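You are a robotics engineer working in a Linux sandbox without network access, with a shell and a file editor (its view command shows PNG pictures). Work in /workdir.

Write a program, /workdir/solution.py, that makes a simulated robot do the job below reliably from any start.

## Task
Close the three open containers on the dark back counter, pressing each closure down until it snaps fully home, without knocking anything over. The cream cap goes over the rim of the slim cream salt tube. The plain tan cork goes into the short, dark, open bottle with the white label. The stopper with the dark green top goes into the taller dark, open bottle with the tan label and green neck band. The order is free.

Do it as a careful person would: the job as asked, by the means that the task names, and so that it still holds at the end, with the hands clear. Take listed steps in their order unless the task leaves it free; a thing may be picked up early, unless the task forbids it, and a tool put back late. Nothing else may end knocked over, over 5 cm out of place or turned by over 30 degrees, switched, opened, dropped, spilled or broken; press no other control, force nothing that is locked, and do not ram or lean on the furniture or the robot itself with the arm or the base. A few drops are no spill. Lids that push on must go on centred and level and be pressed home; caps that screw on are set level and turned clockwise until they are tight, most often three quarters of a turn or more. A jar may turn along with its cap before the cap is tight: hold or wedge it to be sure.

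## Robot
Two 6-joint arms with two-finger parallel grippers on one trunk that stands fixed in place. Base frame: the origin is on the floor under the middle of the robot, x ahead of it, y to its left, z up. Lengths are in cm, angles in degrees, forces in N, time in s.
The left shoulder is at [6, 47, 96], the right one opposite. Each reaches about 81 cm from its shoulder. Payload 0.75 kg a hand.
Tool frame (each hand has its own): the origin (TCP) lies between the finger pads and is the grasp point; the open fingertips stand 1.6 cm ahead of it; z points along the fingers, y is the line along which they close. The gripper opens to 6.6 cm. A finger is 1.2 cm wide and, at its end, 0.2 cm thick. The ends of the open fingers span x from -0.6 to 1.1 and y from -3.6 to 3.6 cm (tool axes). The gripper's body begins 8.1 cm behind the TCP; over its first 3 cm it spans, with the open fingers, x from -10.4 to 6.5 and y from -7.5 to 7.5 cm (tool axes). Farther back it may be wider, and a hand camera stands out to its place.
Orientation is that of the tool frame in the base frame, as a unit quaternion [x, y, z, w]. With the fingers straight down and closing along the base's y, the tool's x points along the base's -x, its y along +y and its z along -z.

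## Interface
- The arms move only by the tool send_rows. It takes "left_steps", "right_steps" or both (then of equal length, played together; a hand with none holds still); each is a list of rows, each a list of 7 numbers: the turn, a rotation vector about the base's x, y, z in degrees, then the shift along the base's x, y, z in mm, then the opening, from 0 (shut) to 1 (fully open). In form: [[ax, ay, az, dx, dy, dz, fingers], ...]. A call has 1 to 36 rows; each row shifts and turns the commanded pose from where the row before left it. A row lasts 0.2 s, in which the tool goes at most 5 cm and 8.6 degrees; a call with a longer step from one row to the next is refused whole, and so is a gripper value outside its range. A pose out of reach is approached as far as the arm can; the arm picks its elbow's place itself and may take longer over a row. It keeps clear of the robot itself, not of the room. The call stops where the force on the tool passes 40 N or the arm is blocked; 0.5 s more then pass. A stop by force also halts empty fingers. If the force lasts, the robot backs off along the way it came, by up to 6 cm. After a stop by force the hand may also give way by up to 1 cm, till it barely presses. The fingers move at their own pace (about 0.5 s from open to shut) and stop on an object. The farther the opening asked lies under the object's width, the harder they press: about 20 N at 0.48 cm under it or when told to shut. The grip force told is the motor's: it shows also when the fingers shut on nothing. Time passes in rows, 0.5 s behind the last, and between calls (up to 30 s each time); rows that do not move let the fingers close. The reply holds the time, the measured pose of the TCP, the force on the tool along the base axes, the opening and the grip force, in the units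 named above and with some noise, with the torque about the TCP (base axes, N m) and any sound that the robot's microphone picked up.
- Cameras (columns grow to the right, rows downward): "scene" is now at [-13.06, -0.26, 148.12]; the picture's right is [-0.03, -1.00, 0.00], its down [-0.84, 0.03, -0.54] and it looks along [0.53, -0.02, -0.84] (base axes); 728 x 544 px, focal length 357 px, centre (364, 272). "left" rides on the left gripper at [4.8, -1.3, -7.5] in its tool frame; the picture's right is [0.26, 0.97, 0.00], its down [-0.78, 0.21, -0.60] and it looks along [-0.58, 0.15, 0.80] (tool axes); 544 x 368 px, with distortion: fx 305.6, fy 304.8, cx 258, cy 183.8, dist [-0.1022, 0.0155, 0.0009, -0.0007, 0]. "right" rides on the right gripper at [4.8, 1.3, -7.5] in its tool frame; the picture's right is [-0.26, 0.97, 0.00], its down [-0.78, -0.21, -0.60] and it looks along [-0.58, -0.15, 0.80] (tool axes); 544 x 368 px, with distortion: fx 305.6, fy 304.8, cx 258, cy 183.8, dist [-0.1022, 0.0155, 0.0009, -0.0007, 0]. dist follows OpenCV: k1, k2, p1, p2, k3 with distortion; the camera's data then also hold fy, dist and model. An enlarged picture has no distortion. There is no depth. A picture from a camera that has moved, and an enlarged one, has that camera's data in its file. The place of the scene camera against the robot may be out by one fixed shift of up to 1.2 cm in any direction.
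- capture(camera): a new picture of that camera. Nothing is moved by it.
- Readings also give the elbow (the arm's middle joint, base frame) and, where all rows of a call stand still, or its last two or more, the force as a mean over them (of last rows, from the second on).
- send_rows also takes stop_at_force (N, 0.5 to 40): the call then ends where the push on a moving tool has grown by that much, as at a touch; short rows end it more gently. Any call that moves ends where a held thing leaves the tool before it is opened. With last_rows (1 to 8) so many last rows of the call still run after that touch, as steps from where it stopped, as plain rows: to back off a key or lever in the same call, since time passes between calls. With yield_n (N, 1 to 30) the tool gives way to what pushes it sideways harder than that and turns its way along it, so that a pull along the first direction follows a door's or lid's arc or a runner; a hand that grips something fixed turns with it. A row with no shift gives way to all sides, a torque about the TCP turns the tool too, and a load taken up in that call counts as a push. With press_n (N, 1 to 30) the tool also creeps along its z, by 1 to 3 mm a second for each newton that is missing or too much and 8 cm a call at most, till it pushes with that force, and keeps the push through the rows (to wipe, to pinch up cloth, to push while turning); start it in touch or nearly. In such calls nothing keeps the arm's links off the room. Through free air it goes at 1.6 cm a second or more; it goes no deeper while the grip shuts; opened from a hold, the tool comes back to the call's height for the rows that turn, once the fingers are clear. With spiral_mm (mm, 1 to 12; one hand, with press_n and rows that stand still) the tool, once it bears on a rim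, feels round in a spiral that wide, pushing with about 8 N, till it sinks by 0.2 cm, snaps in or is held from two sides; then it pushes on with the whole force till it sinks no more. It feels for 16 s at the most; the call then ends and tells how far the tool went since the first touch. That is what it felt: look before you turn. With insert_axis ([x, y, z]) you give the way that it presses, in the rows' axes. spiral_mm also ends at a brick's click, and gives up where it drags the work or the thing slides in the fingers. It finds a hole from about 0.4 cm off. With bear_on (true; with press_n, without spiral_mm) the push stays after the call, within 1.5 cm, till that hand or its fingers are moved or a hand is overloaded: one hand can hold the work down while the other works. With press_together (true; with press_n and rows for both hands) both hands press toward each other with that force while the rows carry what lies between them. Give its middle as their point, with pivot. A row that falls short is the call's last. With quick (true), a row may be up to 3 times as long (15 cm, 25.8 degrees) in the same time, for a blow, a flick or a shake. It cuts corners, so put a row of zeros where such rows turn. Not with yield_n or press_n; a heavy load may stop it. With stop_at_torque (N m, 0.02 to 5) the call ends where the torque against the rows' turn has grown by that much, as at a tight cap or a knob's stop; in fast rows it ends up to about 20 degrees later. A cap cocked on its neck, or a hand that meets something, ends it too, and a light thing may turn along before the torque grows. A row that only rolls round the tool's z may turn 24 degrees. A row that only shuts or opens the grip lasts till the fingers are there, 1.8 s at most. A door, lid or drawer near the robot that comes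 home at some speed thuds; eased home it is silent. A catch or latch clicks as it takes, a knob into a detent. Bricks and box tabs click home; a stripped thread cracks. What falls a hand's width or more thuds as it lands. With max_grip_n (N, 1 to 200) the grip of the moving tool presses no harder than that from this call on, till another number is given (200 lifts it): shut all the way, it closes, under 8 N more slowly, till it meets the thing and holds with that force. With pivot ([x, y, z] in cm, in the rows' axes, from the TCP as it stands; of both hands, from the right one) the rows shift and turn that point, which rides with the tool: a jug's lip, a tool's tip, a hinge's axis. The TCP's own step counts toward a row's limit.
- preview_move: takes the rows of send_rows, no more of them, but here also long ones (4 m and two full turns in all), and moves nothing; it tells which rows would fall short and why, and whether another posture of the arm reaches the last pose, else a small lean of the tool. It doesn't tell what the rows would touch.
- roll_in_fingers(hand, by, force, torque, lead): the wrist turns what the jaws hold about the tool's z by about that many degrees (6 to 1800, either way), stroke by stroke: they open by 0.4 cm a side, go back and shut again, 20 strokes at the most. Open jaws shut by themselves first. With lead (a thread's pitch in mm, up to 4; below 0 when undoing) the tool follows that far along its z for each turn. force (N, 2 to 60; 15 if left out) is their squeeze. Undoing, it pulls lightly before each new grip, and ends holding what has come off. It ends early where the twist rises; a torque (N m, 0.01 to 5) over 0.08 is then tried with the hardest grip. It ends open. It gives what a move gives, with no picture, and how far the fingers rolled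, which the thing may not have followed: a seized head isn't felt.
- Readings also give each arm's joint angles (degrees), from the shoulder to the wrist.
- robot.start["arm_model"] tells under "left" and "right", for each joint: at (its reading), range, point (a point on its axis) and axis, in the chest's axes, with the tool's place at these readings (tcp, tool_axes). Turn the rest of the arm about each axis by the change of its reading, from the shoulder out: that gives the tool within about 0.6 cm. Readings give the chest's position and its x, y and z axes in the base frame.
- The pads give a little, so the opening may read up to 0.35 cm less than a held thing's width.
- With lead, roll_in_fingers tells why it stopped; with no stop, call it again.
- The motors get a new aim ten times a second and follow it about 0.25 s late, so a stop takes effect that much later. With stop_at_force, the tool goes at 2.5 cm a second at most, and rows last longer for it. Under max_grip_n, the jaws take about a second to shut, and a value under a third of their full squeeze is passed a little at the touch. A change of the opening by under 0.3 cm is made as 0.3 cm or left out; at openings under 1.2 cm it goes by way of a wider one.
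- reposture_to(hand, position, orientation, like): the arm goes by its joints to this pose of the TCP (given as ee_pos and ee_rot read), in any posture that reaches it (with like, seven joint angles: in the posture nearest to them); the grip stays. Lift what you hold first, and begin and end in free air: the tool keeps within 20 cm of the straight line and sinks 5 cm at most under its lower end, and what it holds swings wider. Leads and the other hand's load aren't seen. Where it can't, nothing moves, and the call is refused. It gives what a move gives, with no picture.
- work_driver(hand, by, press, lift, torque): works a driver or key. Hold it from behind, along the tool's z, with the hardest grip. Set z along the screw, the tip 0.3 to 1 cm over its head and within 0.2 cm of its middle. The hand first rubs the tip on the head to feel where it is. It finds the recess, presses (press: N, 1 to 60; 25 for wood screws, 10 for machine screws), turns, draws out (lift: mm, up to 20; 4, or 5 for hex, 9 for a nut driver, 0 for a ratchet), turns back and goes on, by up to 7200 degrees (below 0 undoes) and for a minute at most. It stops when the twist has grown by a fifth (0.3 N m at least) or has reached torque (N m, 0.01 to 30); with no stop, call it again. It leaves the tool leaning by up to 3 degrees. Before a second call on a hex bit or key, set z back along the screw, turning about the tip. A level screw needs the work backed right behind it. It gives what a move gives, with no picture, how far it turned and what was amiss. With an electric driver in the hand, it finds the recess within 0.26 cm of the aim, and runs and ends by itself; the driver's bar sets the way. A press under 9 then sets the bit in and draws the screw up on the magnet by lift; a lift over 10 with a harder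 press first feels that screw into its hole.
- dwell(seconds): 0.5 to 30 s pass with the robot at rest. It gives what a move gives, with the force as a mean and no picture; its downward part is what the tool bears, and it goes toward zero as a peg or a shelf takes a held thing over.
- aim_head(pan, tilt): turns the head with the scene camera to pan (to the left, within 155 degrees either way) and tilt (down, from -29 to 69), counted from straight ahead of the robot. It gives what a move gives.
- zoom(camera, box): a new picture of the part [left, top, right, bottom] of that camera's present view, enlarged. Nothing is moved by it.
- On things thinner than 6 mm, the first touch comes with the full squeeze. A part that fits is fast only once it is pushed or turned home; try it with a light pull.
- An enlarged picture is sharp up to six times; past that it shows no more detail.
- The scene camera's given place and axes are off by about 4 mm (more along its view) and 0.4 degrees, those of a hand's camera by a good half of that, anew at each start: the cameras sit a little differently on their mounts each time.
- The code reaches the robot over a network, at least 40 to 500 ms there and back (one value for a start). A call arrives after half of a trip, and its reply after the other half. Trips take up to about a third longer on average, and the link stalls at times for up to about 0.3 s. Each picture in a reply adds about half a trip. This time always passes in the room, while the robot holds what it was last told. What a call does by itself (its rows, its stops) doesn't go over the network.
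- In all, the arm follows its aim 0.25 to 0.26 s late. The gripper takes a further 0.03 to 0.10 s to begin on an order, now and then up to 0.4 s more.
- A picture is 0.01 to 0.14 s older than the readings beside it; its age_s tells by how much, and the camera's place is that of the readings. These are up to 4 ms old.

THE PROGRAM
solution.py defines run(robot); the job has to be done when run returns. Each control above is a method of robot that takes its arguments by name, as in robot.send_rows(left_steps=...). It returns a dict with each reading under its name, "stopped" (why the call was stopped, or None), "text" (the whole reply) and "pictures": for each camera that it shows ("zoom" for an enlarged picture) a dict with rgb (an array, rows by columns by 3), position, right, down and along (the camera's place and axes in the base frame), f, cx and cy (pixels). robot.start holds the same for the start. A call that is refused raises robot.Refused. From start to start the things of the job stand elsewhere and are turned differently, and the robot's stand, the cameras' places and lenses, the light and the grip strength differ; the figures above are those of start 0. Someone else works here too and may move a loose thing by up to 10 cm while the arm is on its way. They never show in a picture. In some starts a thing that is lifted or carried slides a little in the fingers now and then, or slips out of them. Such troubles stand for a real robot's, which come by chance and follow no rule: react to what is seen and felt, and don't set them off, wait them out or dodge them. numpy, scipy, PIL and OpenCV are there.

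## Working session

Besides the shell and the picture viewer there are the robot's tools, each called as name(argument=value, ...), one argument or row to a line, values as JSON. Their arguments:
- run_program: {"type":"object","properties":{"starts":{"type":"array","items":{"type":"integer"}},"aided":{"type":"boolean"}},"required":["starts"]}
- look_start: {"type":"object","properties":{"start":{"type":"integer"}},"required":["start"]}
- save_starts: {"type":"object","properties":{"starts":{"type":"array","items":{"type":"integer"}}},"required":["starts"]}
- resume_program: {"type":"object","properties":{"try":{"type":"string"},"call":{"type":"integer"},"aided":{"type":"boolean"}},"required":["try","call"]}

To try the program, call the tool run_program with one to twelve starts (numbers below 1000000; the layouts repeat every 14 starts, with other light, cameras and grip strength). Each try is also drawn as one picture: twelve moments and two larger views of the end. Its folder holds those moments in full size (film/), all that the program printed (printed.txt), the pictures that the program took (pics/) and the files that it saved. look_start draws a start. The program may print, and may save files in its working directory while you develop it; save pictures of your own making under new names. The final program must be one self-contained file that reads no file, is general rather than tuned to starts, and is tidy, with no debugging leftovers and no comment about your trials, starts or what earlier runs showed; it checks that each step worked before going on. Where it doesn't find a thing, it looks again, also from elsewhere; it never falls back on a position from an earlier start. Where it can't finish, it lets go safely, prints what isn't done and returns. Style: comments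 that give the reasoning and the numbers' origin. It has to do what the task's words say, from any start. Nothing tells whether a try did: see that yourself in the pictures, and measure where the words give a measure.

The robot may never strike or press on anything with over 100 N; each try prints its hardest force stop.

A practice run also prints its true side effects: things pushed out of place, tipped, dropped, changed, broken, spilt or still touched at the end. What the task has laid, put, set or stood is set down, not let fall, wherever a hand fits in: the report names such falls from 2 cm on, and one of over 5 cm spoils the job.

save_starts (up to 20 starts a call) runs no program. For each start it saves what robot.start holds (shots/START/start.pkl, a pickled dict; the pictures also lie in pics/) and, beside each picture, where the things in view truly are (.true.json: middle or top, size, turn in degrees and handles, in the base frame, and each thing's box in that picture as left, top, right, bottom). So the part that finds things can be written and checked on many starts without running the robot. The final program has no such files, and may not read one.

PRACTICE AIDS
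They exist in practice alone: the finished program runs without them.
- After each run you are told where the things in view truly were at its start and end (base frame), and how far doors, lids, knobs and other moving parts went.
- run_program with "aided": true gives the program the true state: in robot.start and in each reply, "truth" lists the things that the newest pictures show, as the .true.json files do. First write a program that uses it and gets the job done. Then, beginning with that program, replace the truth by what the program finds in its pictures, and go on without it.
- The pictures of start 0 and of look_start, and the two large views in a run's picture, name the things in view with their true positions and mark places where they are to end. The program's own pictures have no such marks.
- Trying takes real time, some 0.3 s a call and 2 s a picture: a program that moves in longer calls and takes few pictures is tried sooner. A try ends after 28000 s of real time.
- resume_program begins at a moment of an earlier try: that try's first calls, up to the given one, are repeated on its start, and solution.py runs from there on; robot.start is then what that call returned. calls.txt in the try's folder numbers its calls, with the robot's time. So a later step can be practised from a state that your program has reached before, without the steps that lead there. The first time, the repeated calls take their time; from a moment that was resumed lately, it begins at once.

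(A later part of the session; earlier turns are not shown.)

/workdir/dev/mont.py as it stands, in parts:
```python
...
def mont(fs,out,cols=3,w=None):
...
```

```bash
cd /workdir; cat dev/p4_scene.py dev/p5_plan.py
```

```text
# --------------------------------------------------------------- the scene

PAIRS = {"cork": "short", "stopper": "tall", "cap": "tube"}
HOME = 1.6  # how far a closure's foot lies under the rim when it is home
FOUND = 0.25  # least Match score of a thing that is there; a clear view gives 0.4 to 0.9
SLIDING = slack([1, 1, 0], 0)  # how a thing that stands on the counter can be off


def standing(name):
    return [Pose(UP * COUNTER_Z)]


def fallen(name):
    """The poses of a closure over the origin on its head or, every 30 degrees, on its side."""
    shape = SHAPES[name]
    poses = [Pose(UP * (COUNTER_Z + shape.height), turned([np.pi, 0, 0]))]
    for yaw in range(0, 360, 30):
        axes = about_up(yaw) @ turned([0, np.pi / 2, 0])
        poses.append(Pose(UP * (COUNTER_Z + shape.radius) - axes[:, 2] * shape.height / 2, axes))
    return poses


class Scene:
    """Where the things are. The head camera sets the frame; the hands are fitted into it."""

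    def __init__(self, robot):
        self.head = Head(robot)
        self.arms = [Arm(robot, "left"), Arm(robot, "right")]
        self.cameras = [self.head] + self.arms
        self.things = {}
        self.clutter = KDTree(np.zeros((0, 3)))

    def sight(self, view, thing):
        others = [t for t in self.things.values() if t.name != thing.name]
        return Sight(view, thing, others + self.arms)

    def sights(self, view):
        """Of the things that stand free and show well enough."""
        held = [arm.held for arm in self.arms]
        sights = [self.sight(view, t) for t in self.things.values() if t not in held]
        return [s for s in sights if s.share > 0.3]

    def score(self, view, thing):
        """How well the view shows the thing just where it is supposed, clear of the others."""
        sight = self.sight(view, thing)
        if sight.share < 0.3 or any(b.distance(thing.middle) < 0.5 for b in sight.blockers):
            return 0.0
        return Match([sight], 0).score * sight.share ** 0.3

    def fit(self, view, thing, reach, loose):
        """Move the thing to where the view shows it, within reach. Gives the score there."""
        match = Match([self.sight(view, thing)], reach)
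        if match.score < 0.6 * FOUND:
            return 0.0
        follow([match], {thing: loose})
        refine([self.sight(view, thing)], {thing: loose})
        return self.score(view, thing)

    def candidates(self, view, name, poses):
        """The likeliest places on the counter for a thing in one of these poses, best first."""
        grain = max(0.22, 0.12 * SHAPES[name].radius)
        steps, found = np.arange(-7.2, 7.2, grain), []
        for tile in lattice((27, 41, 55), range(-35, 36, 14), [0]).reshape(-1, 3):
            for pose in poses:
                sight = Sight(view, Thing(name, pose.moved(tile)))
                if sight.share > 0.5:
                    found += scan(sight, lattice(steps, steps, [0]), grain)
        found = [Thing(name, pose) for _, pose in sorted(found, key=lambda f: -f[0])[:12]]
        return sorted(found, key=lambda thing: -self.score(view, thing))

    def inspect(self, camera, thing, loose=SLIDING):
        """Fit the thing in a close view. Gives the score."""
        return self.fit(camera.look(thing.middle, 0.55 * thing.shape.height + 2), thing, 1, loose)

    def find(self, name, views):
        """Search these views for a thing on the counter. Tells whether it was found."""
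        for view in views:
            for thing in self.candidates(view, name, standing(name))[:2]:
                score = self.inspect(view.rig, thing)
                dbg(1, 'find', name, view.rig.name, '%.2f' % score, thing.middle, true(name))  #D
                if score > FOUND:
                    self.things[name] = thing
                    return True
        return False

    def depth(self, name):
        """How far a closure's foot lies under its container's rim; 0 if it is elsewhere."""
        closure, container = self.things.get(name), self.things.get(PAIRS[name])
        if closure and container and norm(closure.pose.p - container.top) < 2.5:
            return container.top[2] - closure.pose.p[2]
        return 0.0

    def find_on_container(self, name):
        """Tells whether a closure is seen on its container."""
        container = self.things.get(PAIRS.get(name))
        if not container:
            return False
        closure = Thing(name, Pose(container.top - UP * HOME))
        view = self.head.look(closure.top, 4)
        sight = Sight(view, closure, self.arms, above=0 if name == "cap" else HOME)
        follow([Match([sight], 1.5)], {closure: slack([0.02, 0.02, 1], 0)})
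        refine([sight], {closure: slack([0.02, 0.02, 1], 0.5)})
        dbg(1, 'on', name, '%.2f %.2f' % (Match([sight], 0).score, sight.support()), container.top - closure.pose.p, true(name, PAIRS[name])); shot('on', view, [sight])  #D
        # The bare tube is half a likeness of its cap, but bears out only a third of its outline.
        if Match([sight], 0).score < FOUND or sight.support() < 0.6:
            return False
        self.things[name] = closure
        return True

    def update(self, views):
        """Look for each thing where it may be expected, and else search these views."""
        held = [arm.held.name for arm in self.arms if arm.held]
        for name in SHAPES:
            if name in held or self.find_on_container(name):
                continue
            old = self.things.get(name)
            if not old or self.inspect(self.head, old) < FOUND:
                self.things.pop(name, None)
                self.find(name, views)

    def watch(self, arm):
        """Check that nothing has been moved, find what has, and refit the hand."""
        views = [self.head.overview(), arm.overview()]
        clear = [s for s in self.sights(views[0]) if s.share > 0.5]
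        doubted = [s.body for s in clear if Match([s], 0.3).score < FOUND]
        seen = self.align(arm, views[1], 1.5, slack(0.4, 1.5)) + [s.body for s in clear]
        doubted += [s.body for s in self.sights(views[1]) if s.share > 0.7 and s.body not in seen]
        calm = True
        for old in doubted:
            dbg(1, 'doubt', old.name); [shot('doubt' + v.rig.name, v, self.sights(v)) for v in views]  #D
            if not self.find(old.name, views):
                raise Setback(f"the {old.name} is no longer where it was")
            calm &= norm(self.things[old.name].middle - old.middle) < 0.7
        return calm

    def align(self, arm, view, reach, loose):
        """Fit the hand to the things that its camera shows within reach. Gives those things."""
        matches = [Match([sight], reach) for sight in self.sights(view)]
        dbg(1, 'align', arm.name, ['%s %.2f' % (m.sights[0].body.name, m.score) for m in matches if m.sights])  #D
        matches = [m for m in matches if m.score > FOUND]
        seen = [m.sights[0].body for m in matches]
        follow(matches, {arm: loose})
        refine([self.sight(view, thing) for thing in seen], {arm: loose}, 0.4)
        arm.carry()
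        arm.learn()
        dbg(2, arm.shift_error, np.degrees(arm.wrist_error))  #D
        return seen

    def calibrate(self, views):
        """Fit the cameras, which sit differently on their mounts each time, to the things."""
        for arm, view in zip(self.arms, views[1:]):
            arm.find_fingers(view)
            # 6 degrees of error show as 4 cm from up here, and the head adds its 1.2 cm.
            rough = Match(self.sights(view), 5.5, rolls=(-6, -3, 0, 3, 6), sizes=(0.97, 1, 1.03))
            follow([rough], {arm: slack(0.7, 4)})
            self.align(arm, view, 1.5, slack(0.7, 4))
        loose = {self.head: slack([0, 0, 0.8], [0.4, 0.4, 0])}
        loose.update({arm: slack(0.7, 2) for arm in self.arms})
        loose.update({t: SLIDING for t in self.things.values()})
        refine([sight for view in views for sight in self.sights(view)], loose, 0.4)
        for arm in self.arms:
            arm.learn()
            dbg(1, 'calibrated', arm.name, arm.shift_error, np.degrees(arm.wrist_error))  #D

    def map_clutter(self, view):
        """Find where other things may stand. The counter is smooth and of one colour, so over
        each spot, nothing rises past the height at which the head sees bare counter again."""
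        colour = opponent(np.log(cv2.GaussianBlur(view.rgb, (0, 0), 1.2)))
        rough = cv2.GaussianBlur(norm(colour - cv2.GaussianBlur(colour, (0, 0), 3)), (0, 0), 4)
        bare = (rough < 0.028) & (abs(colour - view.rig.counter_colour) < (0.75, 0.18, 0.12)).all(2)
        known = np.zeros(bare.shape, np.uint8)
        for thing in self.things.values():
            outline = cv2.convexHull(np.int32(Sight(view, thing).outline()[1]))
            if outline is not None:
                cv2.fillConvexPoly(known, outline, 1)
        known = cv2.dilate(known, np.ones((23, 23)))  # as far as the blurs spread an edge
        spots = lattice(range(20, 72, 2), range(-48, 49, 2), [COUNTER_Z]).reshape(-1, 1, 3)
        cells = spots + UP * np.arange(0, 40, 2)[:, None]
        bare, known = (sample(np.float32(m), view.project(cells), cv2.BORDER_REPLICATE) > 0.5
                       for m in (bare, known))
        strange = np.logical_and.accumulate(~bare, 1) & ~known
        filled = np.logical_or.accumulate(strange[:, ::-1], 1)[:, ::-1]
        for thing in self.things.values():
            filled &= norm((spots - thing.middle)[..., :2]) > thing.shape.radius + 3
        # Specks under 4 cm are the counter's mottle; what is hidden up to 8 cm stands farther back.
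        filled &= filled[:, 2:3] & strange[:, :4].any(1, keepdims=True)
        self.clutter = KDTree(cells[filled])
# ---------------------------------------------------------------- planning

BARRED = 100.0  # the cost of a pose that cannot be taken
STAND_OFF = 6.0  # routes end this far above their goal; the hand may sag by 2 cm of it


def grasp_pose(closure, axes):
    """The fingers' ends reach just past a point 0.65 cm under the closure's top: the middle
    of a stopper's head, and high enough on the cap to stay 1 cm off the counter."""
    point = closure.at_height(closure.shape.height - 0.65) + 0.25 * axes[:, 2]
    return Pose(point - axes @ Gripper.TIP, axes)


def upright_pose(grip, axes, foot):
    """The tool pose, near these axes, that stands the held closure upright on the point foot."""
    axes = turned(swing(axes @ grip.z, UP)) @ axes
    return Pose(foot - axes @ grip.p, axes)


class Planner:
    """Weighs poses and routes of one arm against the scene as it was last seen."""

    def __init__(self, scene, arm, closure=None):
        self.scene, self.arm = scene, arm
        self.other, = (a for a in scene.arms if a is not arm)
        self.others = [t for t in scene.things.values() if t not in (closure, arm.held)]
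        self.solid = np.vstack([t.skin() for t in self.others] + [self.other.pose.p])
        self.gap = 2 * closure.shape.radius + 2.4 if closure else arm.gap

    def risk(self, pose, room=3.0):
        """Grows as the arm is strained, or has less than that much room (cm) about it."""
        posture, corners = Posture(self.arm.shoulder, pose), pose.world(Gripper.CORNERS)
        strain = posture.strain()
        if strain >= 1:
            return BARRED
        free = min(Gripper(pose, self.gap).distance(self.solid).min(),
                   posture.distance(self.solid).min(), self.other.distance(corners).min() - 2,
                   corners[1:, 2].min() - COUNTER_Z)
        if self.arm.held and room > 3:
            free = min(free, norm(self.solid - pose.world(self.arm.grip.p)).min() - 1.5)
        # The clutter's hull is a generous guess, so it only counts against a pose. Handles
        # stand out of it by 3 cm.
        crowding = ramp(self.scene.clutter.query(corners, distance_upper_bound=8)[0], 8, 0) ** 2
        return (strain ** 2 + 3 * ramp(free, room, 0.5) ** 2 + BARRED * (free < 0.5)
                + crowding.max() + 5 * crowding.mean())

    def blindness(self, pose, thing, height):
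        """The shares of a ring round the thing that the hand's and the head's camera miss."""
        angles = np.radians(range(0, 360, 45))
        ring = thing.at_height(height) + 1.5 * np.c_[np.cos(angles), np.sin(angles), 0 * angles]
        others = [t for t in self.others if t is not thing and t.distance(ring).min() < 15]
        hand = [Gripper(pose, self.gap - 2.4), Posture(self.arm.shoulder, pose)]
        shares = []
        for eye, bodies in ((pose @ self.arm.mount).p, others), (self.scene.head.pose.p, hand):
            seen = ring
            for body in bodies:
                seen = seen[in_sight(seen, eye, body.distance, 0.2)]
            shares.append(1 - len(seen) / len(ring))
        return shares

    def stand_cost(self, pose):
        return max(self.risk(pose), self.risk(pose.moved(STAND_OFF * UP)))

    def pick_cost(self, closure, axes):
        pose = grasp_pose(closure, axes)
        cost = self.stand_cost(pose)
        return cost if cost >= BARRED else cost + 2 * self.blindness(pose, closure, 1.5)[0]

    def place_cost(self, grip, container, axes):
        pose = upright_pose(grip, axes, container.top)
        cost = self.stand_cost(pose)
        if cost >= BARRED:
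            return cost
        # Two views from alike directions tell little about the distance along them.
        rays = unit([(pose @ self.arm.mount).p, self.scene.head.pose.p] - container.top)
        return (cost + sum(np.square(self.blindness(pose, container, container.shape.height)))
                + 0.3 * ramp(norm(np.cross(*rays)), 0.7, 0.2))

    def turning(self, start, axes):
        """The cost of turning the hand; the short way round a half turn may meet a stop."""
        angle = np.degrees(np.arccos(np.clip((np.sum(start * axes) - 1) / 2, -1, 1)))
        return angle / 300 + BARRED * (angle > 160)

    def best_pick(self, closure, container):
        """The cost and the tool's axes of the best grasp. The closure stays upright, so it
        has to be placed at the tilt at which it is taken, but at any bearing."""
        options = []
        for tilt in (10, 20, 30, 40):
            ways = [tool_axes(yaw, tilt) for yaw in range(-180, 180, 12)]
            grip = grasp_pose(closure, ways[0]).inv() @ closure.pose
            places = [(self.place_cost(grip, container, axes), axes) for axes in ways]
            for axes in ways:
                cost = self.pick_cost(closure, axes) + self.turning(self.arm.pose.R, axes)
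                cost += min(c + self.turning(axes, then) for c, then in places)
                options.append((cost + ((tilt - 22) / 40) ** 2, axes))
        return min(options, key=lambda option: option[0])

    def best_place(self, container):
        """The tool's axes for putting the held closure on its container."""
        level = upright_pose(self.arm.grip, self.arm.pose.R, container.top).R
        ways = [about_up(yaw) @ level for yaw in range(-180, 180, 12)]
        return min(((self.place_cost(self.arm.grip, container, axes) + self.turning(level, axes),
                     axes) for axes in ways), key=lambda option: option[0])

    def best_push(self, closure):
        """The cost and the tool's axes for pressing on a closure with the fingertips."""
        ways = [tool_axes(yaw, tilt) for tilt in (5, 20, 35) for yaw in range(-180, 180, 12)]
        return min(((self.pick_cost(closure, axes) + self.turning(self.arm.pose.R, axes)
                     + 3 * (1 + axes[2, 2]), axes) for axes in ways), key=lambda option: option[0])

    def leg_cost(self, start, end):
        shift, turn = start.way_to(end)
        length = norm(shift) + 10 * norm(turn)  # the hand's corners lie 10 cm off its axis
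        count = int(length / 3) + 1
        total = 0.0
        for k in range(count):
            total += 0.2 + self.risk(start.moved((k + 1) / count * shift, (k + 1) / count * turn), 5)
            if total > BARRED:
                break
        return total * length / count

    def route(self, goal):
        """The poses to pass: up, across and down. Far out, the arm reaches high only if it
        also draws back."""
        start = self.arm.pose
        ends = []
        for end in (start, goal):
            back = unit((self.arm.shoulder - end.p) * [1, 1, 0])
            tops = [end.moved(rise * (UP + lean * back)) for lean in (0, 0.4)
                    for rise in range(0 if lean == 0 else 10, 31, 5) if not rise or end.p[2] + rise < 112]
            ends.append([(self.leg_cost(end, top), top) for top in tops])
        best, route = np.inf, None
        for (up, a), (down, b) in sorted(itertools.product(*ends), key=lambda e: e[0][0] + e[1][0]):
            if up + down < best and (cost := up + down + self.leg_cost(a, b)) < best:
                best, route = cost, [start, a, b, goal]
        dbg(1, 'route %.1f' % best, *[p.p.round(0) for p in route])  #D
        return route
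```

```bash
cd /workdir; cat dev/p6_task.py; cat dev/build.py dev/rep.py dev/replay.py; ls dev/*dbg* 
```

```text
# ----------------------------------------------------------------- the job

class Job:
    def __init__(self, robot):
        self.scene = Scene(robot)
        self.things = self.scene.things
        self.snapped = set()

    @staticmethod
    def park_pose(arm):
        """Higher than the bottles, out of the head's view, and facing the work."""
        return Pose([22, 28 * arm.side, 106], tool_axes(-50 * arm.side, 10))

    def begin(self):
        scene = self.scene
        for arm in scene.arms:
            arm.go(self.park_pose(arm))
        views = [camera.overview() for camera in scene.cameras]
        for name in SHAPES:
            scene.find(name, views[:1])
        scene.calibrate(views)
        scene.map_clutter(views[0])

    def survey(self):
        scene = self.scene
        for arm in scene.arms:
            self.park(arm)
        views = [camera.overview() for camera in scene.cameras]
        scene.update(views)
        scene.map_clutter(views[0])

    def still_open(self):
        """A closure rests 1 mm short of home till it snaps, so the sound counts as well."""
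        return [name for name in PAIRS
                if name not in self.snapped or self.scene.depth(name) < HOME - 0.2]

    def travel(self, planner, goal):
        """Go to stand off above the goal, looking round every 12 cm or 45 degrees. Stops and
        gives False if something has been moved."""
        arm = planner.arm
        for start, end in itertools.pairwise(planner.route(goal.moved(STAND_OFF * UP))):
            shift, turn = start.way_to(end)
            count = int(np.ceil(max(norm(shift) / 12, np.degrees(norm(turn)) / 45) - 0.01))
            for k in range(count):
                arm.go(start.toward(end, (k + 1) / count))
                if not self.scene.watch(arm):
                    return False
        return True

    def sight_closure(self, arm, closure):
        view = arm.look(closure.middle, 5)
        if closure not in self.scene.align(arm, view, 1.0, slack(0.4, 0.5)):
            raise Setback(f"the {closure.name} is not under the hand")
        score = self.scene.fit(view, closure, 0.3, SLIDING)
        dbg(1, 'pick look %.2f' % score, closure.middle, true(closure.name)); shot('pick', view, self.scene.sights(view))  #D

    def pick(self, arm, name):
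        for _ in range(5):
            closure = self.things[name]
            planner = Planner(self.scene, arm, closure)
            cost, axes = planner.best_pick(closure, self.things[PAIRS[name]])
            dbg(0, 'PICK', name, arm.name, '%.2f' % cost, yt(axes))  #D
            if cost >= BARRED:
                raise Setback(f"the {arm.name} hand cannot get at the {name}")
            if self.travel(planner, grasp_pose(closure, axes)):
                break
        arm.set_gap(planner.gap)
        self.sight_closure(arm, closure)
        arm.go(arm.above(grasp_pose(closure, axes), 2.2), 1.0)
        for hover in (1.2, 0.15):
            self.sight_closure(arm, closure)
            arm.lower(Gripper.TIP, grasp_pose(closure, axes).world(Gripper.TIP), 0.15, hover)
        self.sight_closure(arm, closure)
        dbg(1, 'pick miss', arm.pose.world(Gripper.TIP) - grasp_pose(closure, axes).world(Gripper.TIP))  #D
        if norm(arm.pose.world(Gripper.TIP) - grasp_pose(closure, axes).world(Gripper.TIP)) > 0.55:
            raise Setback(f"the fingers did not get round the {name}")
        arm.set_gap(0)
        dbg(1, 'gap', arm.gap)  #D
        if abs(arm.gap + 0.15 - 2 * closure.shape.radius) > 0.35:  # the pads give up to 0.35 cm
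            raise Setback(f"the fingers missed the {name}")
        arm.held = closure
        arm.learn()
        arm.grip.p[1] = 0  # the jaws centre it
        arm.go(arm.pose.moved(STAND_OFF * UP), 1.0)

    def sight_grip(self, arm):
        closure = arm.held
        view = arm.look(closure.middle, 3)
        score = self.scene.fit(view, closure, 1.0, slack(0.3, 4))
        dbg(1, 'held %.2f' % score, arm.grip.p, arm.grip.z, arm.pose.local(closure.pose.p), closure.pose.z @ arm.pose.R, '%.1f' % closure.lean, true(closure.name)); shot('held', view, [self.scene.sight(view, closure)])  #D
        arm.learn()

    def sight_mouth(self, arm, container, reach):
        """Fit the held closure against its container, as the hand and the head show them."""
        scene, closure = self.scene, arm.held
        middle = (container.top + closure.middle) / 2
        radius = 2.4 + norm(container.top - closure.middle) / 2
        near, far = arm.look(middle, radius), scene.head.look(middle, radius + 1)
        matches = [Match([scene.sight(view, container)], r) for view, r in ((near, reach), (far, 0.3))]
        if matches[0].score < FOUND:
            raise Setback(f"the {container.name} is not under the hand")
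        follow(matches[:1], {arm: slack(0.4, 0.7)})
        refine([scene.sight(near, container)], {arm: slack(0.4, 0.7)})
        arm.carry()
        refine([scene.sight(near, closure)], {closure: slack(0.1, 1.5)})
        mono = closure.pose.p - container.top  #D
        sights = [scene.sight(view, thing) for view in (near, far) for thing in (container, closure)]
        refine(sights, {arm: slack(0.4, 0.7), closure: slack(0.3, 2), container: slack(0.1, 0)})
        arm.learn()
        dbg(1, 'mouth %.2f %.2f' % (matches[0].score, matches[1].score), ['%.2f/%d' % (s.support(), len(s.points)) for s in sights], 'mono', mono, 'st', closure.pose.p - container.top, 'lean%.1f' % closure.lean, 'grip', arm.grip.p, 'err', arm.shift_error, true(closure.name, container.name)); shot('mh', near, sights); shot('ms', far, sights)  #D

    def place(self, arm):
        closure = arm.held
        self.sight_grip(arm)
        for _ in range(5):
            container = self.things[PAIRS[closure.name]]
            planner = Planner(self.scene, arm, closure)
            cost, axes = planner.best_place(container)
            dbg(0, 'PLACE', closure.name, '%.2f' % cost, yt(axes))  #D
            if self.travel(planner, upright_pose(arm.grip, axes, container.top)):
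                break
        self.sight_grip(arm)
        self.sight_mouth(arm, container, 1.0)
        self.enter(arm, container, axes)
        try:
            arm.press(arm.grip.p, HOME - self.scene.depth(closure.name) + 0.6)
            self.sight_mouth(arm, container, 0.6); dbg(0, 'PRESSED', closure.name, arm.snapped, closure.pose.p - container.top)  #D
        finally:
            arm.held = None
            arm.set_gap(planner.gap)

    def enter(self, arm, container, axes):
        """Get the held closure started on its container. The fit has 0.5 mm of play and the
        hand strays by as much, so it may land on the rim. Sliding it from there would tip the
        container along, so it is lifted and aimed again."""
        for _ in range(8):
            arm.go(arm.above(upright_pose(arm.grip, axes, container.top), 2.8), 1.0)
            self.sight_mouth(arm, container, 0.6)
            arm.go_on(arm.above(upright_pose(arm.grip, axes, container.top), 1.5))
            arm.lower(arm.grip.p, container.top, 0.15, 0.8)
            for _ in range(4):
                self.sight_mouth(arm, container, 0.4)
                if arm.drop_in(arm.grip.p, container.top):
                    self.sight_mouth(arm, container, 0.4)
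                    if self.scene.depth(arm.held.name) > 0.25:
                        dbg(0, 'IN', arm.held.name)  #D
                        return
                dbg(0, 'RIM', arm.held.name)  #D
            arm.go(arm.pose.moved(STAND_OFF * UP), 1.0)
        raise Setback(f"the {arm.held.name} would not go on")

    def push(self, arm, name):
        """Press a closure that sits loosely home with the shut fingertips."""
        closure = self.things[name]
        planner = Planner(self.scene, arm, closure)
        axes = planner.best_push(closure)[1]
        corner = np.array([0.7, 0, 1.6])  # the lower end of the tips' edge on a leaning hand
        goal = Pose(closure.top - axes @ corner, axes)
        dbg(0, 'PUSH', name, arm.name, yt(axes))  #D
        if not self.travel(planner, goal):
            raise Setback("something has been moved")
        self.sight_closure(arm, closure)
        arm.go(arm.above(goal, 2.8), 1.0)
        self.sight_closure(arm, closure)
        arm.set_gap(0)
        arm.lower(corner, closure.top, 0.15, 0.3)
        arm.press(corner, HOME - self.scene.depth(name) + 0.9)

    def park(self, arm):
        """Rise clear of whatever the fingers are at, and draw back."""
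        if norm(arm.pose.p - self.park_pose(arm).p) < 4:
            return
        if not arm.held and 1 < arm.gap < 4:
            arm.set_gap(arm.gap + 2)
        if min(t.distance(arm.pose.p) for t in self.things.values() if t is not arm.held) < 5:
            arm.go(arm.pose.moved(STAND_OFF * UP), 1.0)
        for pose in Planner(self.scene, arm).route(self.park_pose(arm))[1:]:
            arm.go(pose)
        if not arm.held:
            arm.set_gap(arm.OPEN)

    def close(self, name):
        closure, container = self.things[name], self.things[PAIRS[name]]
        loose = self.scene.depth(name) > 0.25
        planners = [Planner(self.scene, arm, closure) for arm in self.scene.arms]
        planners = [p for p in planners if p.arm.held] or planners
        arm = min(planners, key=lambda p: (p.best_push(closure) if loose else p.best_pick(closure, container))[0]).arm
        arm.snapped = False
        try:
            if loose and not arm.held:
                self.push(arm, name)
            else:
                if not arm.held:
                    self.pick(arm, name)
                self.place(arm)
        finally:
            if arm.snapped:
                self.snapped.add(name)


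def run(robot):
    job = Job(robot)
    job.begin()
    tries = dict.fromkeys(PAIRS, 0)
    while todo := [n for n in job.still_open() if tries[n] < 4 and n in job.things and PAIRS[n] in job.things]:
        name = ([a.held.name for a in job.scene.arms if a.held] + [min(todo, key=tries.get)])[0]
        tries[name] += 1
        try:
            job.close(name)
        except (Setback, robot.Refused) as trouble:
            print(f"Setback with the {name}: {trouble}")
            dbg(0, 'SETBACK', trouble)  #D
        job.survey()
    print("open:", job.still_open())
import sys
final=len(sys.argv)>1
parts=[open(f'/workdir/dev/{f}.py').read().strip('\n') for f in ('p1_geo','p2_vis','p3_arm','p4_scene','p5_plan','p6_task')]
src='\n\n\n'.join(parts)+'\n'
if final: src=''.join(l for l in src.splitlines(True) if not l.rstrip().endswith('#D'))
else: src+='\nrun2=run\n'+open('/workdir/dev/dbg.py').read()
open('/workdir/solution.py','w').write(src);compile(src,'s','exec');print(len(src.splitlines()),'lines')
# one-paragraph digest of each try of a run
import sys,re,glob,numpy as np
V=lambda s:np.array(s.split(),float)
for d in sorted(glob.glob(f'/workdir/runs/{sys.argv[1]}_*'),key=lambda x:int(x.split('start')[1])):
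    o=[];F=0;dr=0
    for l in open(d+'/dbg.txt'):
        n=re.match(r'\s*\[(\d+)\]',l);n=n[1] if n else '';w=l.split()[1:]
        if not w: continue
        if w[0]=='PICK': o.append(f'\n  [{n}] {w[1]} {w[2][0]} {w[3]} {w[4]}')
        elif w[0]=='PLACE': o.append('->'+w[3])
        elif w[0]=='RIM': o.append('r')
        elif w[0]=='IN': o.append('IN');F=dr=0
        elif w[0]=='press': a=re.findall(r'\[([^]]*)\]',l);F=max(F,V(a[2])[2]);dr=max(dr,np.hypot(*V(a[1])[:2]))
        elif w[0]=='PRESSED': o.append('%s F%.0f drift%.2f d%.2f'%('SNAP' if w[2]=='True' else 'nosnap',F,dr,V(re.findall(r'\[([^]]*)\]',l)[1])[2]))
        elif w[0]=='doubt': o.append(f'?{w[1]}[{n}]')
        elif w[0].isupper(): o.append(f'<[{n}] '+' '.join(w)[:70]+'>')
        elif w[0]=='#':
            t=re.sub(r"'stops so far[^']*'|'heard: snap'",'',' '.join(w[2:]))
            if len(t)>6: o.append(f'#[{n}]'+t[:60])
    print(d.split('/')[-1],'calls',n,' '.join(o))
# replay a run's own solution.py on its log; collects what shot() was given
import sys,pickle,os
def replay(run,hook=None,upto=10**9,src=None):
    d=f'/workdir/runs/{run}/';st,log=pickle.load(open(d+'log.pkl','rb'));os.makedirs('/tmp/rp',exist_ok=True);os.chdir('/tmp/rp')
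    G={};exec(open(src or d+'solution.py').read(),G);out=[]
    class End(BaseException): pass
    class R:
        start=st;Refused=ValueError;i=0
        def __getattr__(s,n):
            def f(**k):
                if s.i>=min(upto,len(log)) or log[s.i][0]!=n: raise End
                s.i+=1;return log[s.i-1][2]
            return f
    r=R();G['Rec'].save=lambda s:0
    def shot(tag,v,ss): out.append(dict(n=r.i,tag=tag,rgb=(v.rgb-8).astype('uint8'),f=v.f,c=v.centre,pose=(v.pose.p,v.pose.R),cc=v.rig.counter_colour,things={s.body.name:(s.body.pose.p,s.body.pose.R) for s in ss},hands=[(b.pose.p,b.pose.R,b.gap) for b in ss[0].blockers if hasattr(b,'gap')] if ss else []))
    G['shot']=shot
    if hook: hook(G)
    try: G['run'](r)
    except End: pass
    except Exception as e: print('exc',e)
    print(run,'replayed',r.i,len(log));os.chdir('/workdir/dev');return out
if __name__=='__main__':
    pickle.dump(replay(sys.argv[1],upto=int(sys.argv[2])),open(f'/workdir/dev/shots_{sys.argv[1]}.pkl','wb'))
dev/dbg.py
```

```bash
cd /workdir; cat dev/dbg.py dev/mont.py; python3 dev/rep.py 017; grep -n "\[1[6-8][0-9]\]" runs/017_start2/dbg.txt | cut -c1-330 | tail -22; ls runs/017_start2 | head -80 | tr '\n' ' '
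```

```text
import pickle,time
LOG=open('dbg.txt','w');ROBOT=None
def dbg(level,*a):
    print(' '*level+'[%d]'%(ROBOT.n if ROBOT else 0),*a,file=LOG,flush=True)

np.set_printoptions(precision=2,suppress=True,linewidth=200)
class Rec:
    def __init__(s,robot):
        s._r=robot;s.start=robot.start;s.Refused=robot.Refused;s.log=[];s.T=tru(robot.start);s.n=0
    def __getattr__(s,n):
        if n.startswith('__'): raise AttributeError(n)
        def f(**kw):
            s.n+=1
            r=getattr(s._r,n)(**kw);s.log.append((n,kw,r));s.T.update(tru(r))
            ex=[l for l in r['text'].split('\n') if not l.startswith(('t:','left_','right_','chest','head pan','left joints','right joints'))]
            if ex and n not in('zoom','capture'): dbg(0,'#',n,ex)
            return r
        return f
    def save(s): pickle.dump((s.start,s.log),open('log.pkl','wb'))
def tkey(o):
    n=o['name']
    if n=='salt tube': return 'tube'
    if n=='salt tube cap': return 'cap'
    if n=='gin bottle' and 'size' in o:
        h=max(o['size'])
        return 'short' if h<18 else ('tall' if h<22 else None)
    if n=='gin bottle stopper': return 'cork' if min(o['size'])<2.6 else 'stopper'
def tru(r): return {tkey(o):o for o in r.get('truth',[]) if tkey(o)}
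def draw(view,sights,scale=1):
    im=(255*((view.rgb[:,:,::-1]-8)/255.)**.7).astype(np.uint8)
    im=cv2.resize(im,None,fx=scale,fy=scale,interpolation=cv2.INTER_CUBIC)
    for s in sights:
        if s.view is view and len(s.points):
            for u,v in (s.outline()[1]+.5)*scale-.5: cv2.circle(im,(int(u*16),int(v*16)),10,(0,255,0),-1,cv2.LINE_AA,4)
    return im
def true(*ks): return ' '.join(f"{k}{ROBOT.T[k]['centre']}t{ROBOT.T[k].get('tilt')}" for k in ks if k in ROBOT.T)
def shot(tag,v,ss): cv2.imwrite(f'd{ROBOT.n:03d}_{tag}.jpg',draw(v,ss))
def yt(R): z=R[:,2];return '%d/%d'%(round(np.degrees(np.arctan2(z[1],z[0]))),round(np.degrees(np.arccos(-z[2]))))
def run(robot):
    global ROBOT
    ROBOT=robot=Rec(robot)
    try: run2(robot)
    finally: robot.save()
import sys
from PIL import Image,ImageDraw
import os
def mont(fs,out,cols=3,w=None):
    ims=[Image.open(f).convert('RGB') for f in fs]
    if w: ims=[m.resize((w,int(m.height*w/m.width)),Image.LANCZOS) for m in ims]
    W=max(m.width for m in ims);H=max(m.height for m in ims)
    M=Image.new('RGB',(W*cols,H*((len(ims)+cols-1)//cols)))
    for i,(m,f) in enumerate(zip(ims,fs)):
        ImageDraw.Draw(m).text((3,3),os.path.basename(f),fill=(255,255,0))
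        M.paste(m,(W*(i%cols),H*(i//cols)))
    M.save(out)
if __name__=='__main__':
    mont(sys.argv[3:],'/workdir/dev/m.png',int(sys.argv[1]),int(sys.argv[2]))
017_start1 calls 361 
  [13] cork l 1.70 12/20 ->59/20 IN SNAP F17 drift0.17 d-1.64 
  [117] stopper r 1.10 60/10 ->64/11 r IN SNAP F18 drift0.15 d-1.50 
  [253] cap l 1.84 -48/20 ->-88/20 r IN SNAP F17 drift0.24 d-1.46
017_start2 calls 298 
  [13] cork l 1.42 -60/10 ->-64/11 r IN SNAP F12 drift0.13 d-1.75 
  [138] stopper l 1.93 -24/30 ->-74/30 <[184] SETBACK the tall is not under the hand> ->-76/30 <[212] SETBACK the tall is not under the hand> ->-50/29 <[240] SETBACK the tall is not under the hand> ->-50/29 <[268] SETBACK the tall is not under the hand> ->-62/29 <[296] SETBACK the tall is not under the hand> #[298]['heard: thud', 'stopped in row 13 (left hand): the held thi
017_start3 calls 443 
  [13] cork l 2.09 60/20 ->60/22 IN nosnap F35 drift0.03 d-1.63 #[95]['heard: thud'] 
  [112] stopper r 1.41 72/10 ->73/11 IN SNAP F29 drift0.06 d-1.51 
  [228] cap r 2.07 0/20 ->89/21 IN SNAP F14 drift0.31 d-1.56 
  [310] cork l 2.45 72/10 <[338] SETBACK the fingers missed the cork> 
  [354] cork l 2.47 72/10 <[382] SETBACK the fingers missed the cork> 
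  [398] cork l 2.42 72/10 <[427] SETBACK the fingers missed the cork>
017_start6 calls 347 
  [13] cork l 1.19 -108/10 ->-111/11 IN SNAP F17 drift0.21 d-1.87 
  [104] stopper r 1.62 108/10 <[120] SETBACK the stopper is not under the hand> 
  [136] cap r 2.31 132/20 ->134/19 <[187] SETBACK the tube is not under the hand> ->100/19 IN SNAP F16 drift0.24 d-1.57 
  [257] stopper r 1.64 108/10 <[273] SETBACK the stopper is not under the hand> 
  [288] stopper r 1.63 108/10 <[304] SETBACK the stopper is not under the hand> 
  [319] stopper r 1.63 108/10 <[333] SETBACK the stopper is not under the hand>
017_start8 calls 308 
  [13] cork l 4.44 72/20 ->58/22 IN SNAP F15 drift0.24 d-1.59 
  [108] stopper r 2.66 144/10 <[122] SETBACK the stopper is not under the hand> 
  [138] cap l 1.63 -108/20 ->-134/20 IN SNAP F16 drift0.22 d-1.55 
  [223] stopper r 2.03 144/10 <[237] SETBACK the stopper is not under the hand> 
  [251] stopper r 2.03 144/10 <[265] SETBACK the stopper is not under the hand> 
  [279] stopper r 2.03 144/10 <[293] SETBACK the stopper is not under the hand>
017_start10 calls 343 
  [13] cork l 1.92 36/20 ->-51/21 IN SNAP F22 drift0.24 d-1.70 
  [109] stopper r 2.29 -72/20 ->146/21 #[148]['right hand out of reach, approached as far as the arm can: <[148] SETBACK the arm fell short> ->61/21 IN SNAP F16 drift0.15 d-1.51 
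  [220] cap r 2.84 -24/40 ?stopper[229] 
  [230] cap r 2.59 -24/40 ?stopper[233] <[237] SETBACK the stopper is no longer where it was> 
  [251] cap r 2.84 -24/40 ?stopper[260] 
  [261] cap r 2.59 -24/40 ?stopper[264] <[268] SETBACK the stopper is no longer where it was> 
  [282] cap r 2.84 -24/40 ?stopper[291] 
  [292] cap r 2.59 -24/40 ?stopper[295] <[299] SETBACK the stopper is no longer where it was> 
  [313] cap r 2.84 -24/40 <[330] SETBACK the cap is not under the hand>
156:  [163] lower miss0.09 [-0.02 -0.18  0.4 ] [-1.5  1.5  6.5]
157:  [164] lower miss0.08 [ 0.01 -0.2   0.4 ] [ 0.5 -3.9  6.5]
158:  [165] lower miss0.09 [0.01 0.06 0.1 ] [-3.3  5.8  4.6]
159: [166] align left ['tall 0.65', 'stopper 0.48', 'cap 0.29']
160:  [166] [-1.2  -1.87  0.39] [ 1.8  -3.32  3.62]
161: [166] pick look 0.55 [32.46 -0.08 75.5 ] stopper[32.0, 0.0, 75.5]t0
162: [166] pick miss [0.03 0.04 0.07]
163: [167] gap 2.73
164: [169] held 0.48 [1.58 0.   3.4 ] [-0.5  -0.02 -0.86] [1.54 0.05 3.42] [-0.49 -0.01 -0.87] 1.1 stopper[32.0, 1.0, 79.8]t2
165:[169] PLACE stopper 1.70 -74/30
166: [169] route 13.0 [32.  1. 82.] [ 32.   1. 102.] [ 42.  -3. 105.] [ 42.  -3. 105.]
167: [172] align left ['tall 0.49', 'tube 0.68']
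168:  [172] [-0.51 -1.54  0.6 ] [ 2.45 -3.13  2.76]
169: [175] align left ['tall 0.56', 'tube 0.66']
170:  [175] [-0.15 -1.34  0.67] [ 2.38 -2.72  2.79]
171: [178] align left ['tall 0.56']
172:  [178] [-0.14 -1.03  0.5 ] [ 2.85 -2.69  2.24]
173: [181] align left []
174:  [181] [-0.14 -1.03  0.5 ] [ 2.85 -2.69  2.24]
175: [182] held 0.60 [1.54 0.05 3.42] [-0.49 -0.01 -0.87] [1.54 0.05 3.37] [-0.49 -0.02 -0.87] 1.0 stopper[41.6, -2.5, 101.8]t1
176:[184] SETBACK the tall is not under the hand
177: [184] route 9.7 [ 42.  -2. 104.] [ 42.  -2. 104.] [ 22.  28. 106.] [ 22.  28. 106.]
calls.txt d024_pick.jpg d026_pick.jpg d033_pick.jpg d039_pick.jpg d042_held.jpg d052_held.jpg d054_mh.jpg d054_ms.jpg d057_mh.jpg d057_ms.jpg d066_mh.jpg d066_ms.jpg d081_mh.jpg d081_ms.jpg d110_mh.jpg d110_ms.jpg d121_mh.jpg d121_ms.jpg d134_on.jpg d135_on.jpg d137_on.jpg d152_pick.jpg d154_pick.jpg d161_pick.jpg d166_pick.jpg d169_held.jpg d182_held.jpg d194_on.jpg d195_on.jpg d197_held.jpg d210_held.jpg d222_on.jpg d223_on.jpg d225_held.jpg d238_held.jpg d250_on.jpg d251_on.jpg d253_held.jpg d266_held.jpg d278_on.jpg d279_on.jpg d281_held.jpg d294_held.jpg dbg.txt film film.png log.pkl pics printed.txt solution.py 
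```

```bash
cd /workdir/dev; cat > zp.py <<'E'
# zp.py run n1 n2 ... [run n...] -> montage of raw zoom pictures of these calls
import sys,pickle,cv2,numpy as np
from mont import mont
fs=[]
for a in sys.argv[3:]:
    if 'start' in a: run=a;st,log=pickle.load(open(f'/workdir/runs/{a}/log.pkl','rb'));continue
    n=int(a);p=log[n-1][2]['pictures'];p=p.get('zoom') or list(p.values())[0]
    f=f'/tmp/{run}_{n}_{log[n-1][1].get("camera")}.png';cv2.imwrite(f,(255*(p['rgb'][:,:,::-1]/255.)**.7).astype('uint8'));fs.append(f)
mont(fs,'/workdir/dev/m.png',int(sys.argv[1]),int(sys.argv[2]))
E
python3 zp.py 3 500 017_start2 181 183 184 017_start6 120 186 187 017_start8 122 017_start10 330 017_start3 93
```

```text
(no output)
```

View /workdir/dev/m.png

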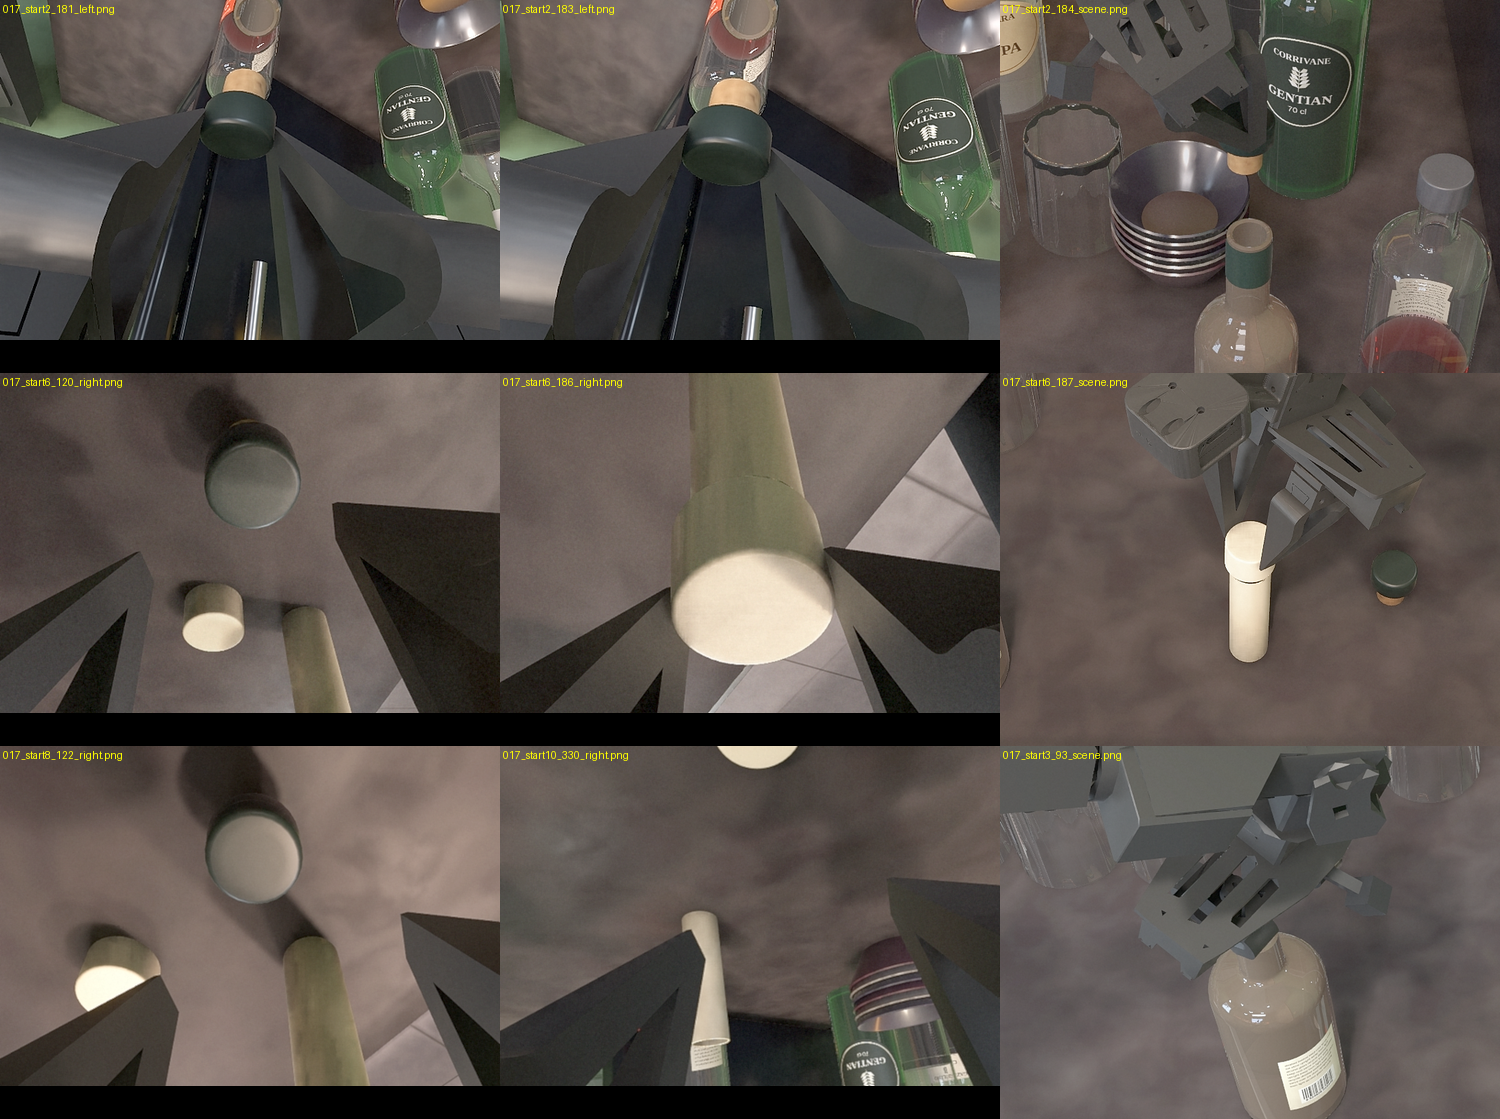

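```bash
cd /workdir; awk -F'[][]' '$2>=48 && $2<=100' runs/017_start3/dbg.txt | cut -c1-300; cd runs/017_start3; ls d0[5-9]*_m*.jpg; python3 ../../dev/mont.py 4 450 d0[5-9]*_m*.jpg
```

```text
 [48] align left ['short 0.32']
  [48] [ 0.01 -0.57  0.98] [ 2.54  0.74 -1.52]
 [51] align left ['short 0.19']
  [51] [ 0.01 -0.57  0.98] [ 2.54  0.74 -1.52]
 [54] align left []
  [54] [ 0.01 -0.57  0.98] [ 2.54  0.74 -1.52]
 [55] held 0.68 [1.2  0.02 3.51] [-0.37  0.   -0.93] [1.2  0.02 3.51] [-0.37  0.   -0.93] 2.1 cork[32.2, 15.8, 96.3]t3
 [57] mouth 0.31 0.67 ['0.75/110', '0.91/114', '0.87/431', '0.36/42'] mono [-0.32 -0.45  6.12] st [-0.32 -0.47  6.15] lean2.5 grip [1.2  0.02 3.5 ] err [-0.45 -0.94  1.84] cork[32.2, 15.8, 96.3]t3 short[32.1, 15.5, 82.1]t0
 [60] mouth 0.27 0.67 ['0.62/227', '0.98/114', '0.87/436', '0.11/19'] mono [ 0.12 -0.21  1.71] st [ 0.13 -0.19  1.66] lean2.0 grip [1.21 0.02 3.5 ] err [-0.29 -0.88  1.49] cork[32.2, 15.8, 96.3]t3 short[32.1, 15.5, 82.1]t0
  [61] lower miss0.13 [ 0.19 -0.07  1.49] [  9.7 -16.8   0.2]
  [62] lower miss0.08 [ 0.15 -0.11  1.52] [  7.8 -12.3   1.4]
  [63] lower miss0.06 [ 0.12 -0.09  1.54] [ 3.  -4.7 -1.3]
  [64] lower miss0.05 [ 0.1  -0.08  1.53] [ 5.3 -8.1  2.7]
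  [65] lower miss0.05 [ 0.1  -0.08  1.51] [ 0.2 -0.1  1.5]
  [66] lower miss0.17 [-0.02  0.    1.47] [-2.9  6.1  1.7]
  [67] lower miss0.17 [-0.03  0.04  1.11] [-6.6 11.2  0.8]
  [68] lower miss0.09 [ 0.03 -0.02  1.09] [-5.5  5.7  7.1]
  [69] lower miss0.05 [ 0.11 -0.12  1.1 ] [-2.6  4.4  9.2]
  [70] lower miss0.11 [ 0.16 -0.17  1.1 ] [-1.4  0.5 10.3]
  [71] lower miss0.15 [ 0.17 -0.21  1.09] [-2.1  2.2  8.6]
  [72] lower miss0.14 [ 0.18 -0.19  1.08] [-3.6  6.7  8.3]
  [73] lower miss0.14 [ 0.18 -0.19  1.08] [-0.3  0.7 11.4]
  [74] lower miss0.06 [ 0.09 -0.05  1.04] [-3.3  6.8 10.4]
  [75] lower miss0.06 [ 0.08 -0.05  1.03] [ 0.9 -1.1 13.4]
  [76] lower miss0.09 [ 0.1  -0.02  1.01] [-3.2  5.5 14.3]
  [77] lower miss0.09 [ 0.1  -0.02  1.01] [-0.7  0.2 18.1]
  [78] lower miss0.09 [ 0.11 -0.02  0.99] [ 3.4 -4.5 21.6]
 [80] mouth 0.25 0.68 ['0.58/222', '0.97/114', '0.86/434', '0.19/16'] mono [ 0.05 -0.08  1.05] st [ 0.05 -0.1   1.08] lean0.7 grip [1.22 0.07 3.43] err [-0.28 -1.01  1.55] cork[32.2, 15.8, 96.3]t3 short[32.1, 15.5, 82.1]t0
  [80] lower miss0.02 [ 0.05 -0.1   1.08] [ 3.4 -4.5 21.6]
  [81] drop [ 0.02 -0.01  0.32] [-0.1  2.9 19.5]
  [81] lower miss0.02 [ 0.02 -0.01  0.32] [-0.1  2.9 19.5]
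  [82] drop [-0.12  0.12 -0.75] [-0.2  1.  19.8]
 [84] mouth 0.31 0.78 ['0.59/199', '0.29/59', '0.96/308', '0.00/0'] mono [-0.16  0.34 -1.04] st [-0.09  0.41 -1.08] lean2.2 grip [1.2  0.07 3.38] err [-0.25 -0.68  1.27] cork[32.2, 15.8, 96.3]t3 short[32.1, 15.5, 82.1]t0
[84] IN cork
  [85] press [0.01 0.   0.  ] [-2.1  6.1 19.2] 2.05 False
  [86] press [ 0.    0.01 -0.01] [-4.5 10.3 19.6] 2.05 False
  [87] press [ 0.    0.01 -0.02] [ 1.  -0.5 28. ] 2.05 False
  [88] press [ 0.01  0.02 -0.03] [-5.2 10.6 25.7] 2.05 False
  [89] press [ 0.01  0.01 -0.04] [-0.5  1.9 31.4] 2.05 False
  [90] press [ 0.03  0.   -0.04] [ 0.2 -1.7 34.9] 2.05 False
  [91] eased [ 0.01  0.02 -0.01] [-2.   3.6 18.4]
 [93] mouth 0.33 0.78 ['0.69/195', '0.34/59', '0.98/284', '0.00/1'] mono [ 0.11  0.71 -1.47] st [ 0.14  0.79 -1.63] lean3.0 grip [1.27 0.07 3.27] err [-0.03 -0.26  0.7 ] cork[32.2, 15.8, 96.3]t3 short[32.1, 15.5, 82.1]t0
[93] PRESSED cork False [ 0.14  0.79 -1.63]
[95] # send_rows ['heard: thud']
 [95] route 8.2 [31. 16. 97.] [ 31.  16. 102.] [ 22.  28. 106.] [ 22.  28. 106.]
d057_mh.jpg
d057_ms.jpg
d060_mh.jpg
d060_ms.jpg
d080_mh.jpg
d080_ms.jpg
d084_mh.jpg
d084_ms.jpg
d093_mh.jpg
d093_ms.jpg
```

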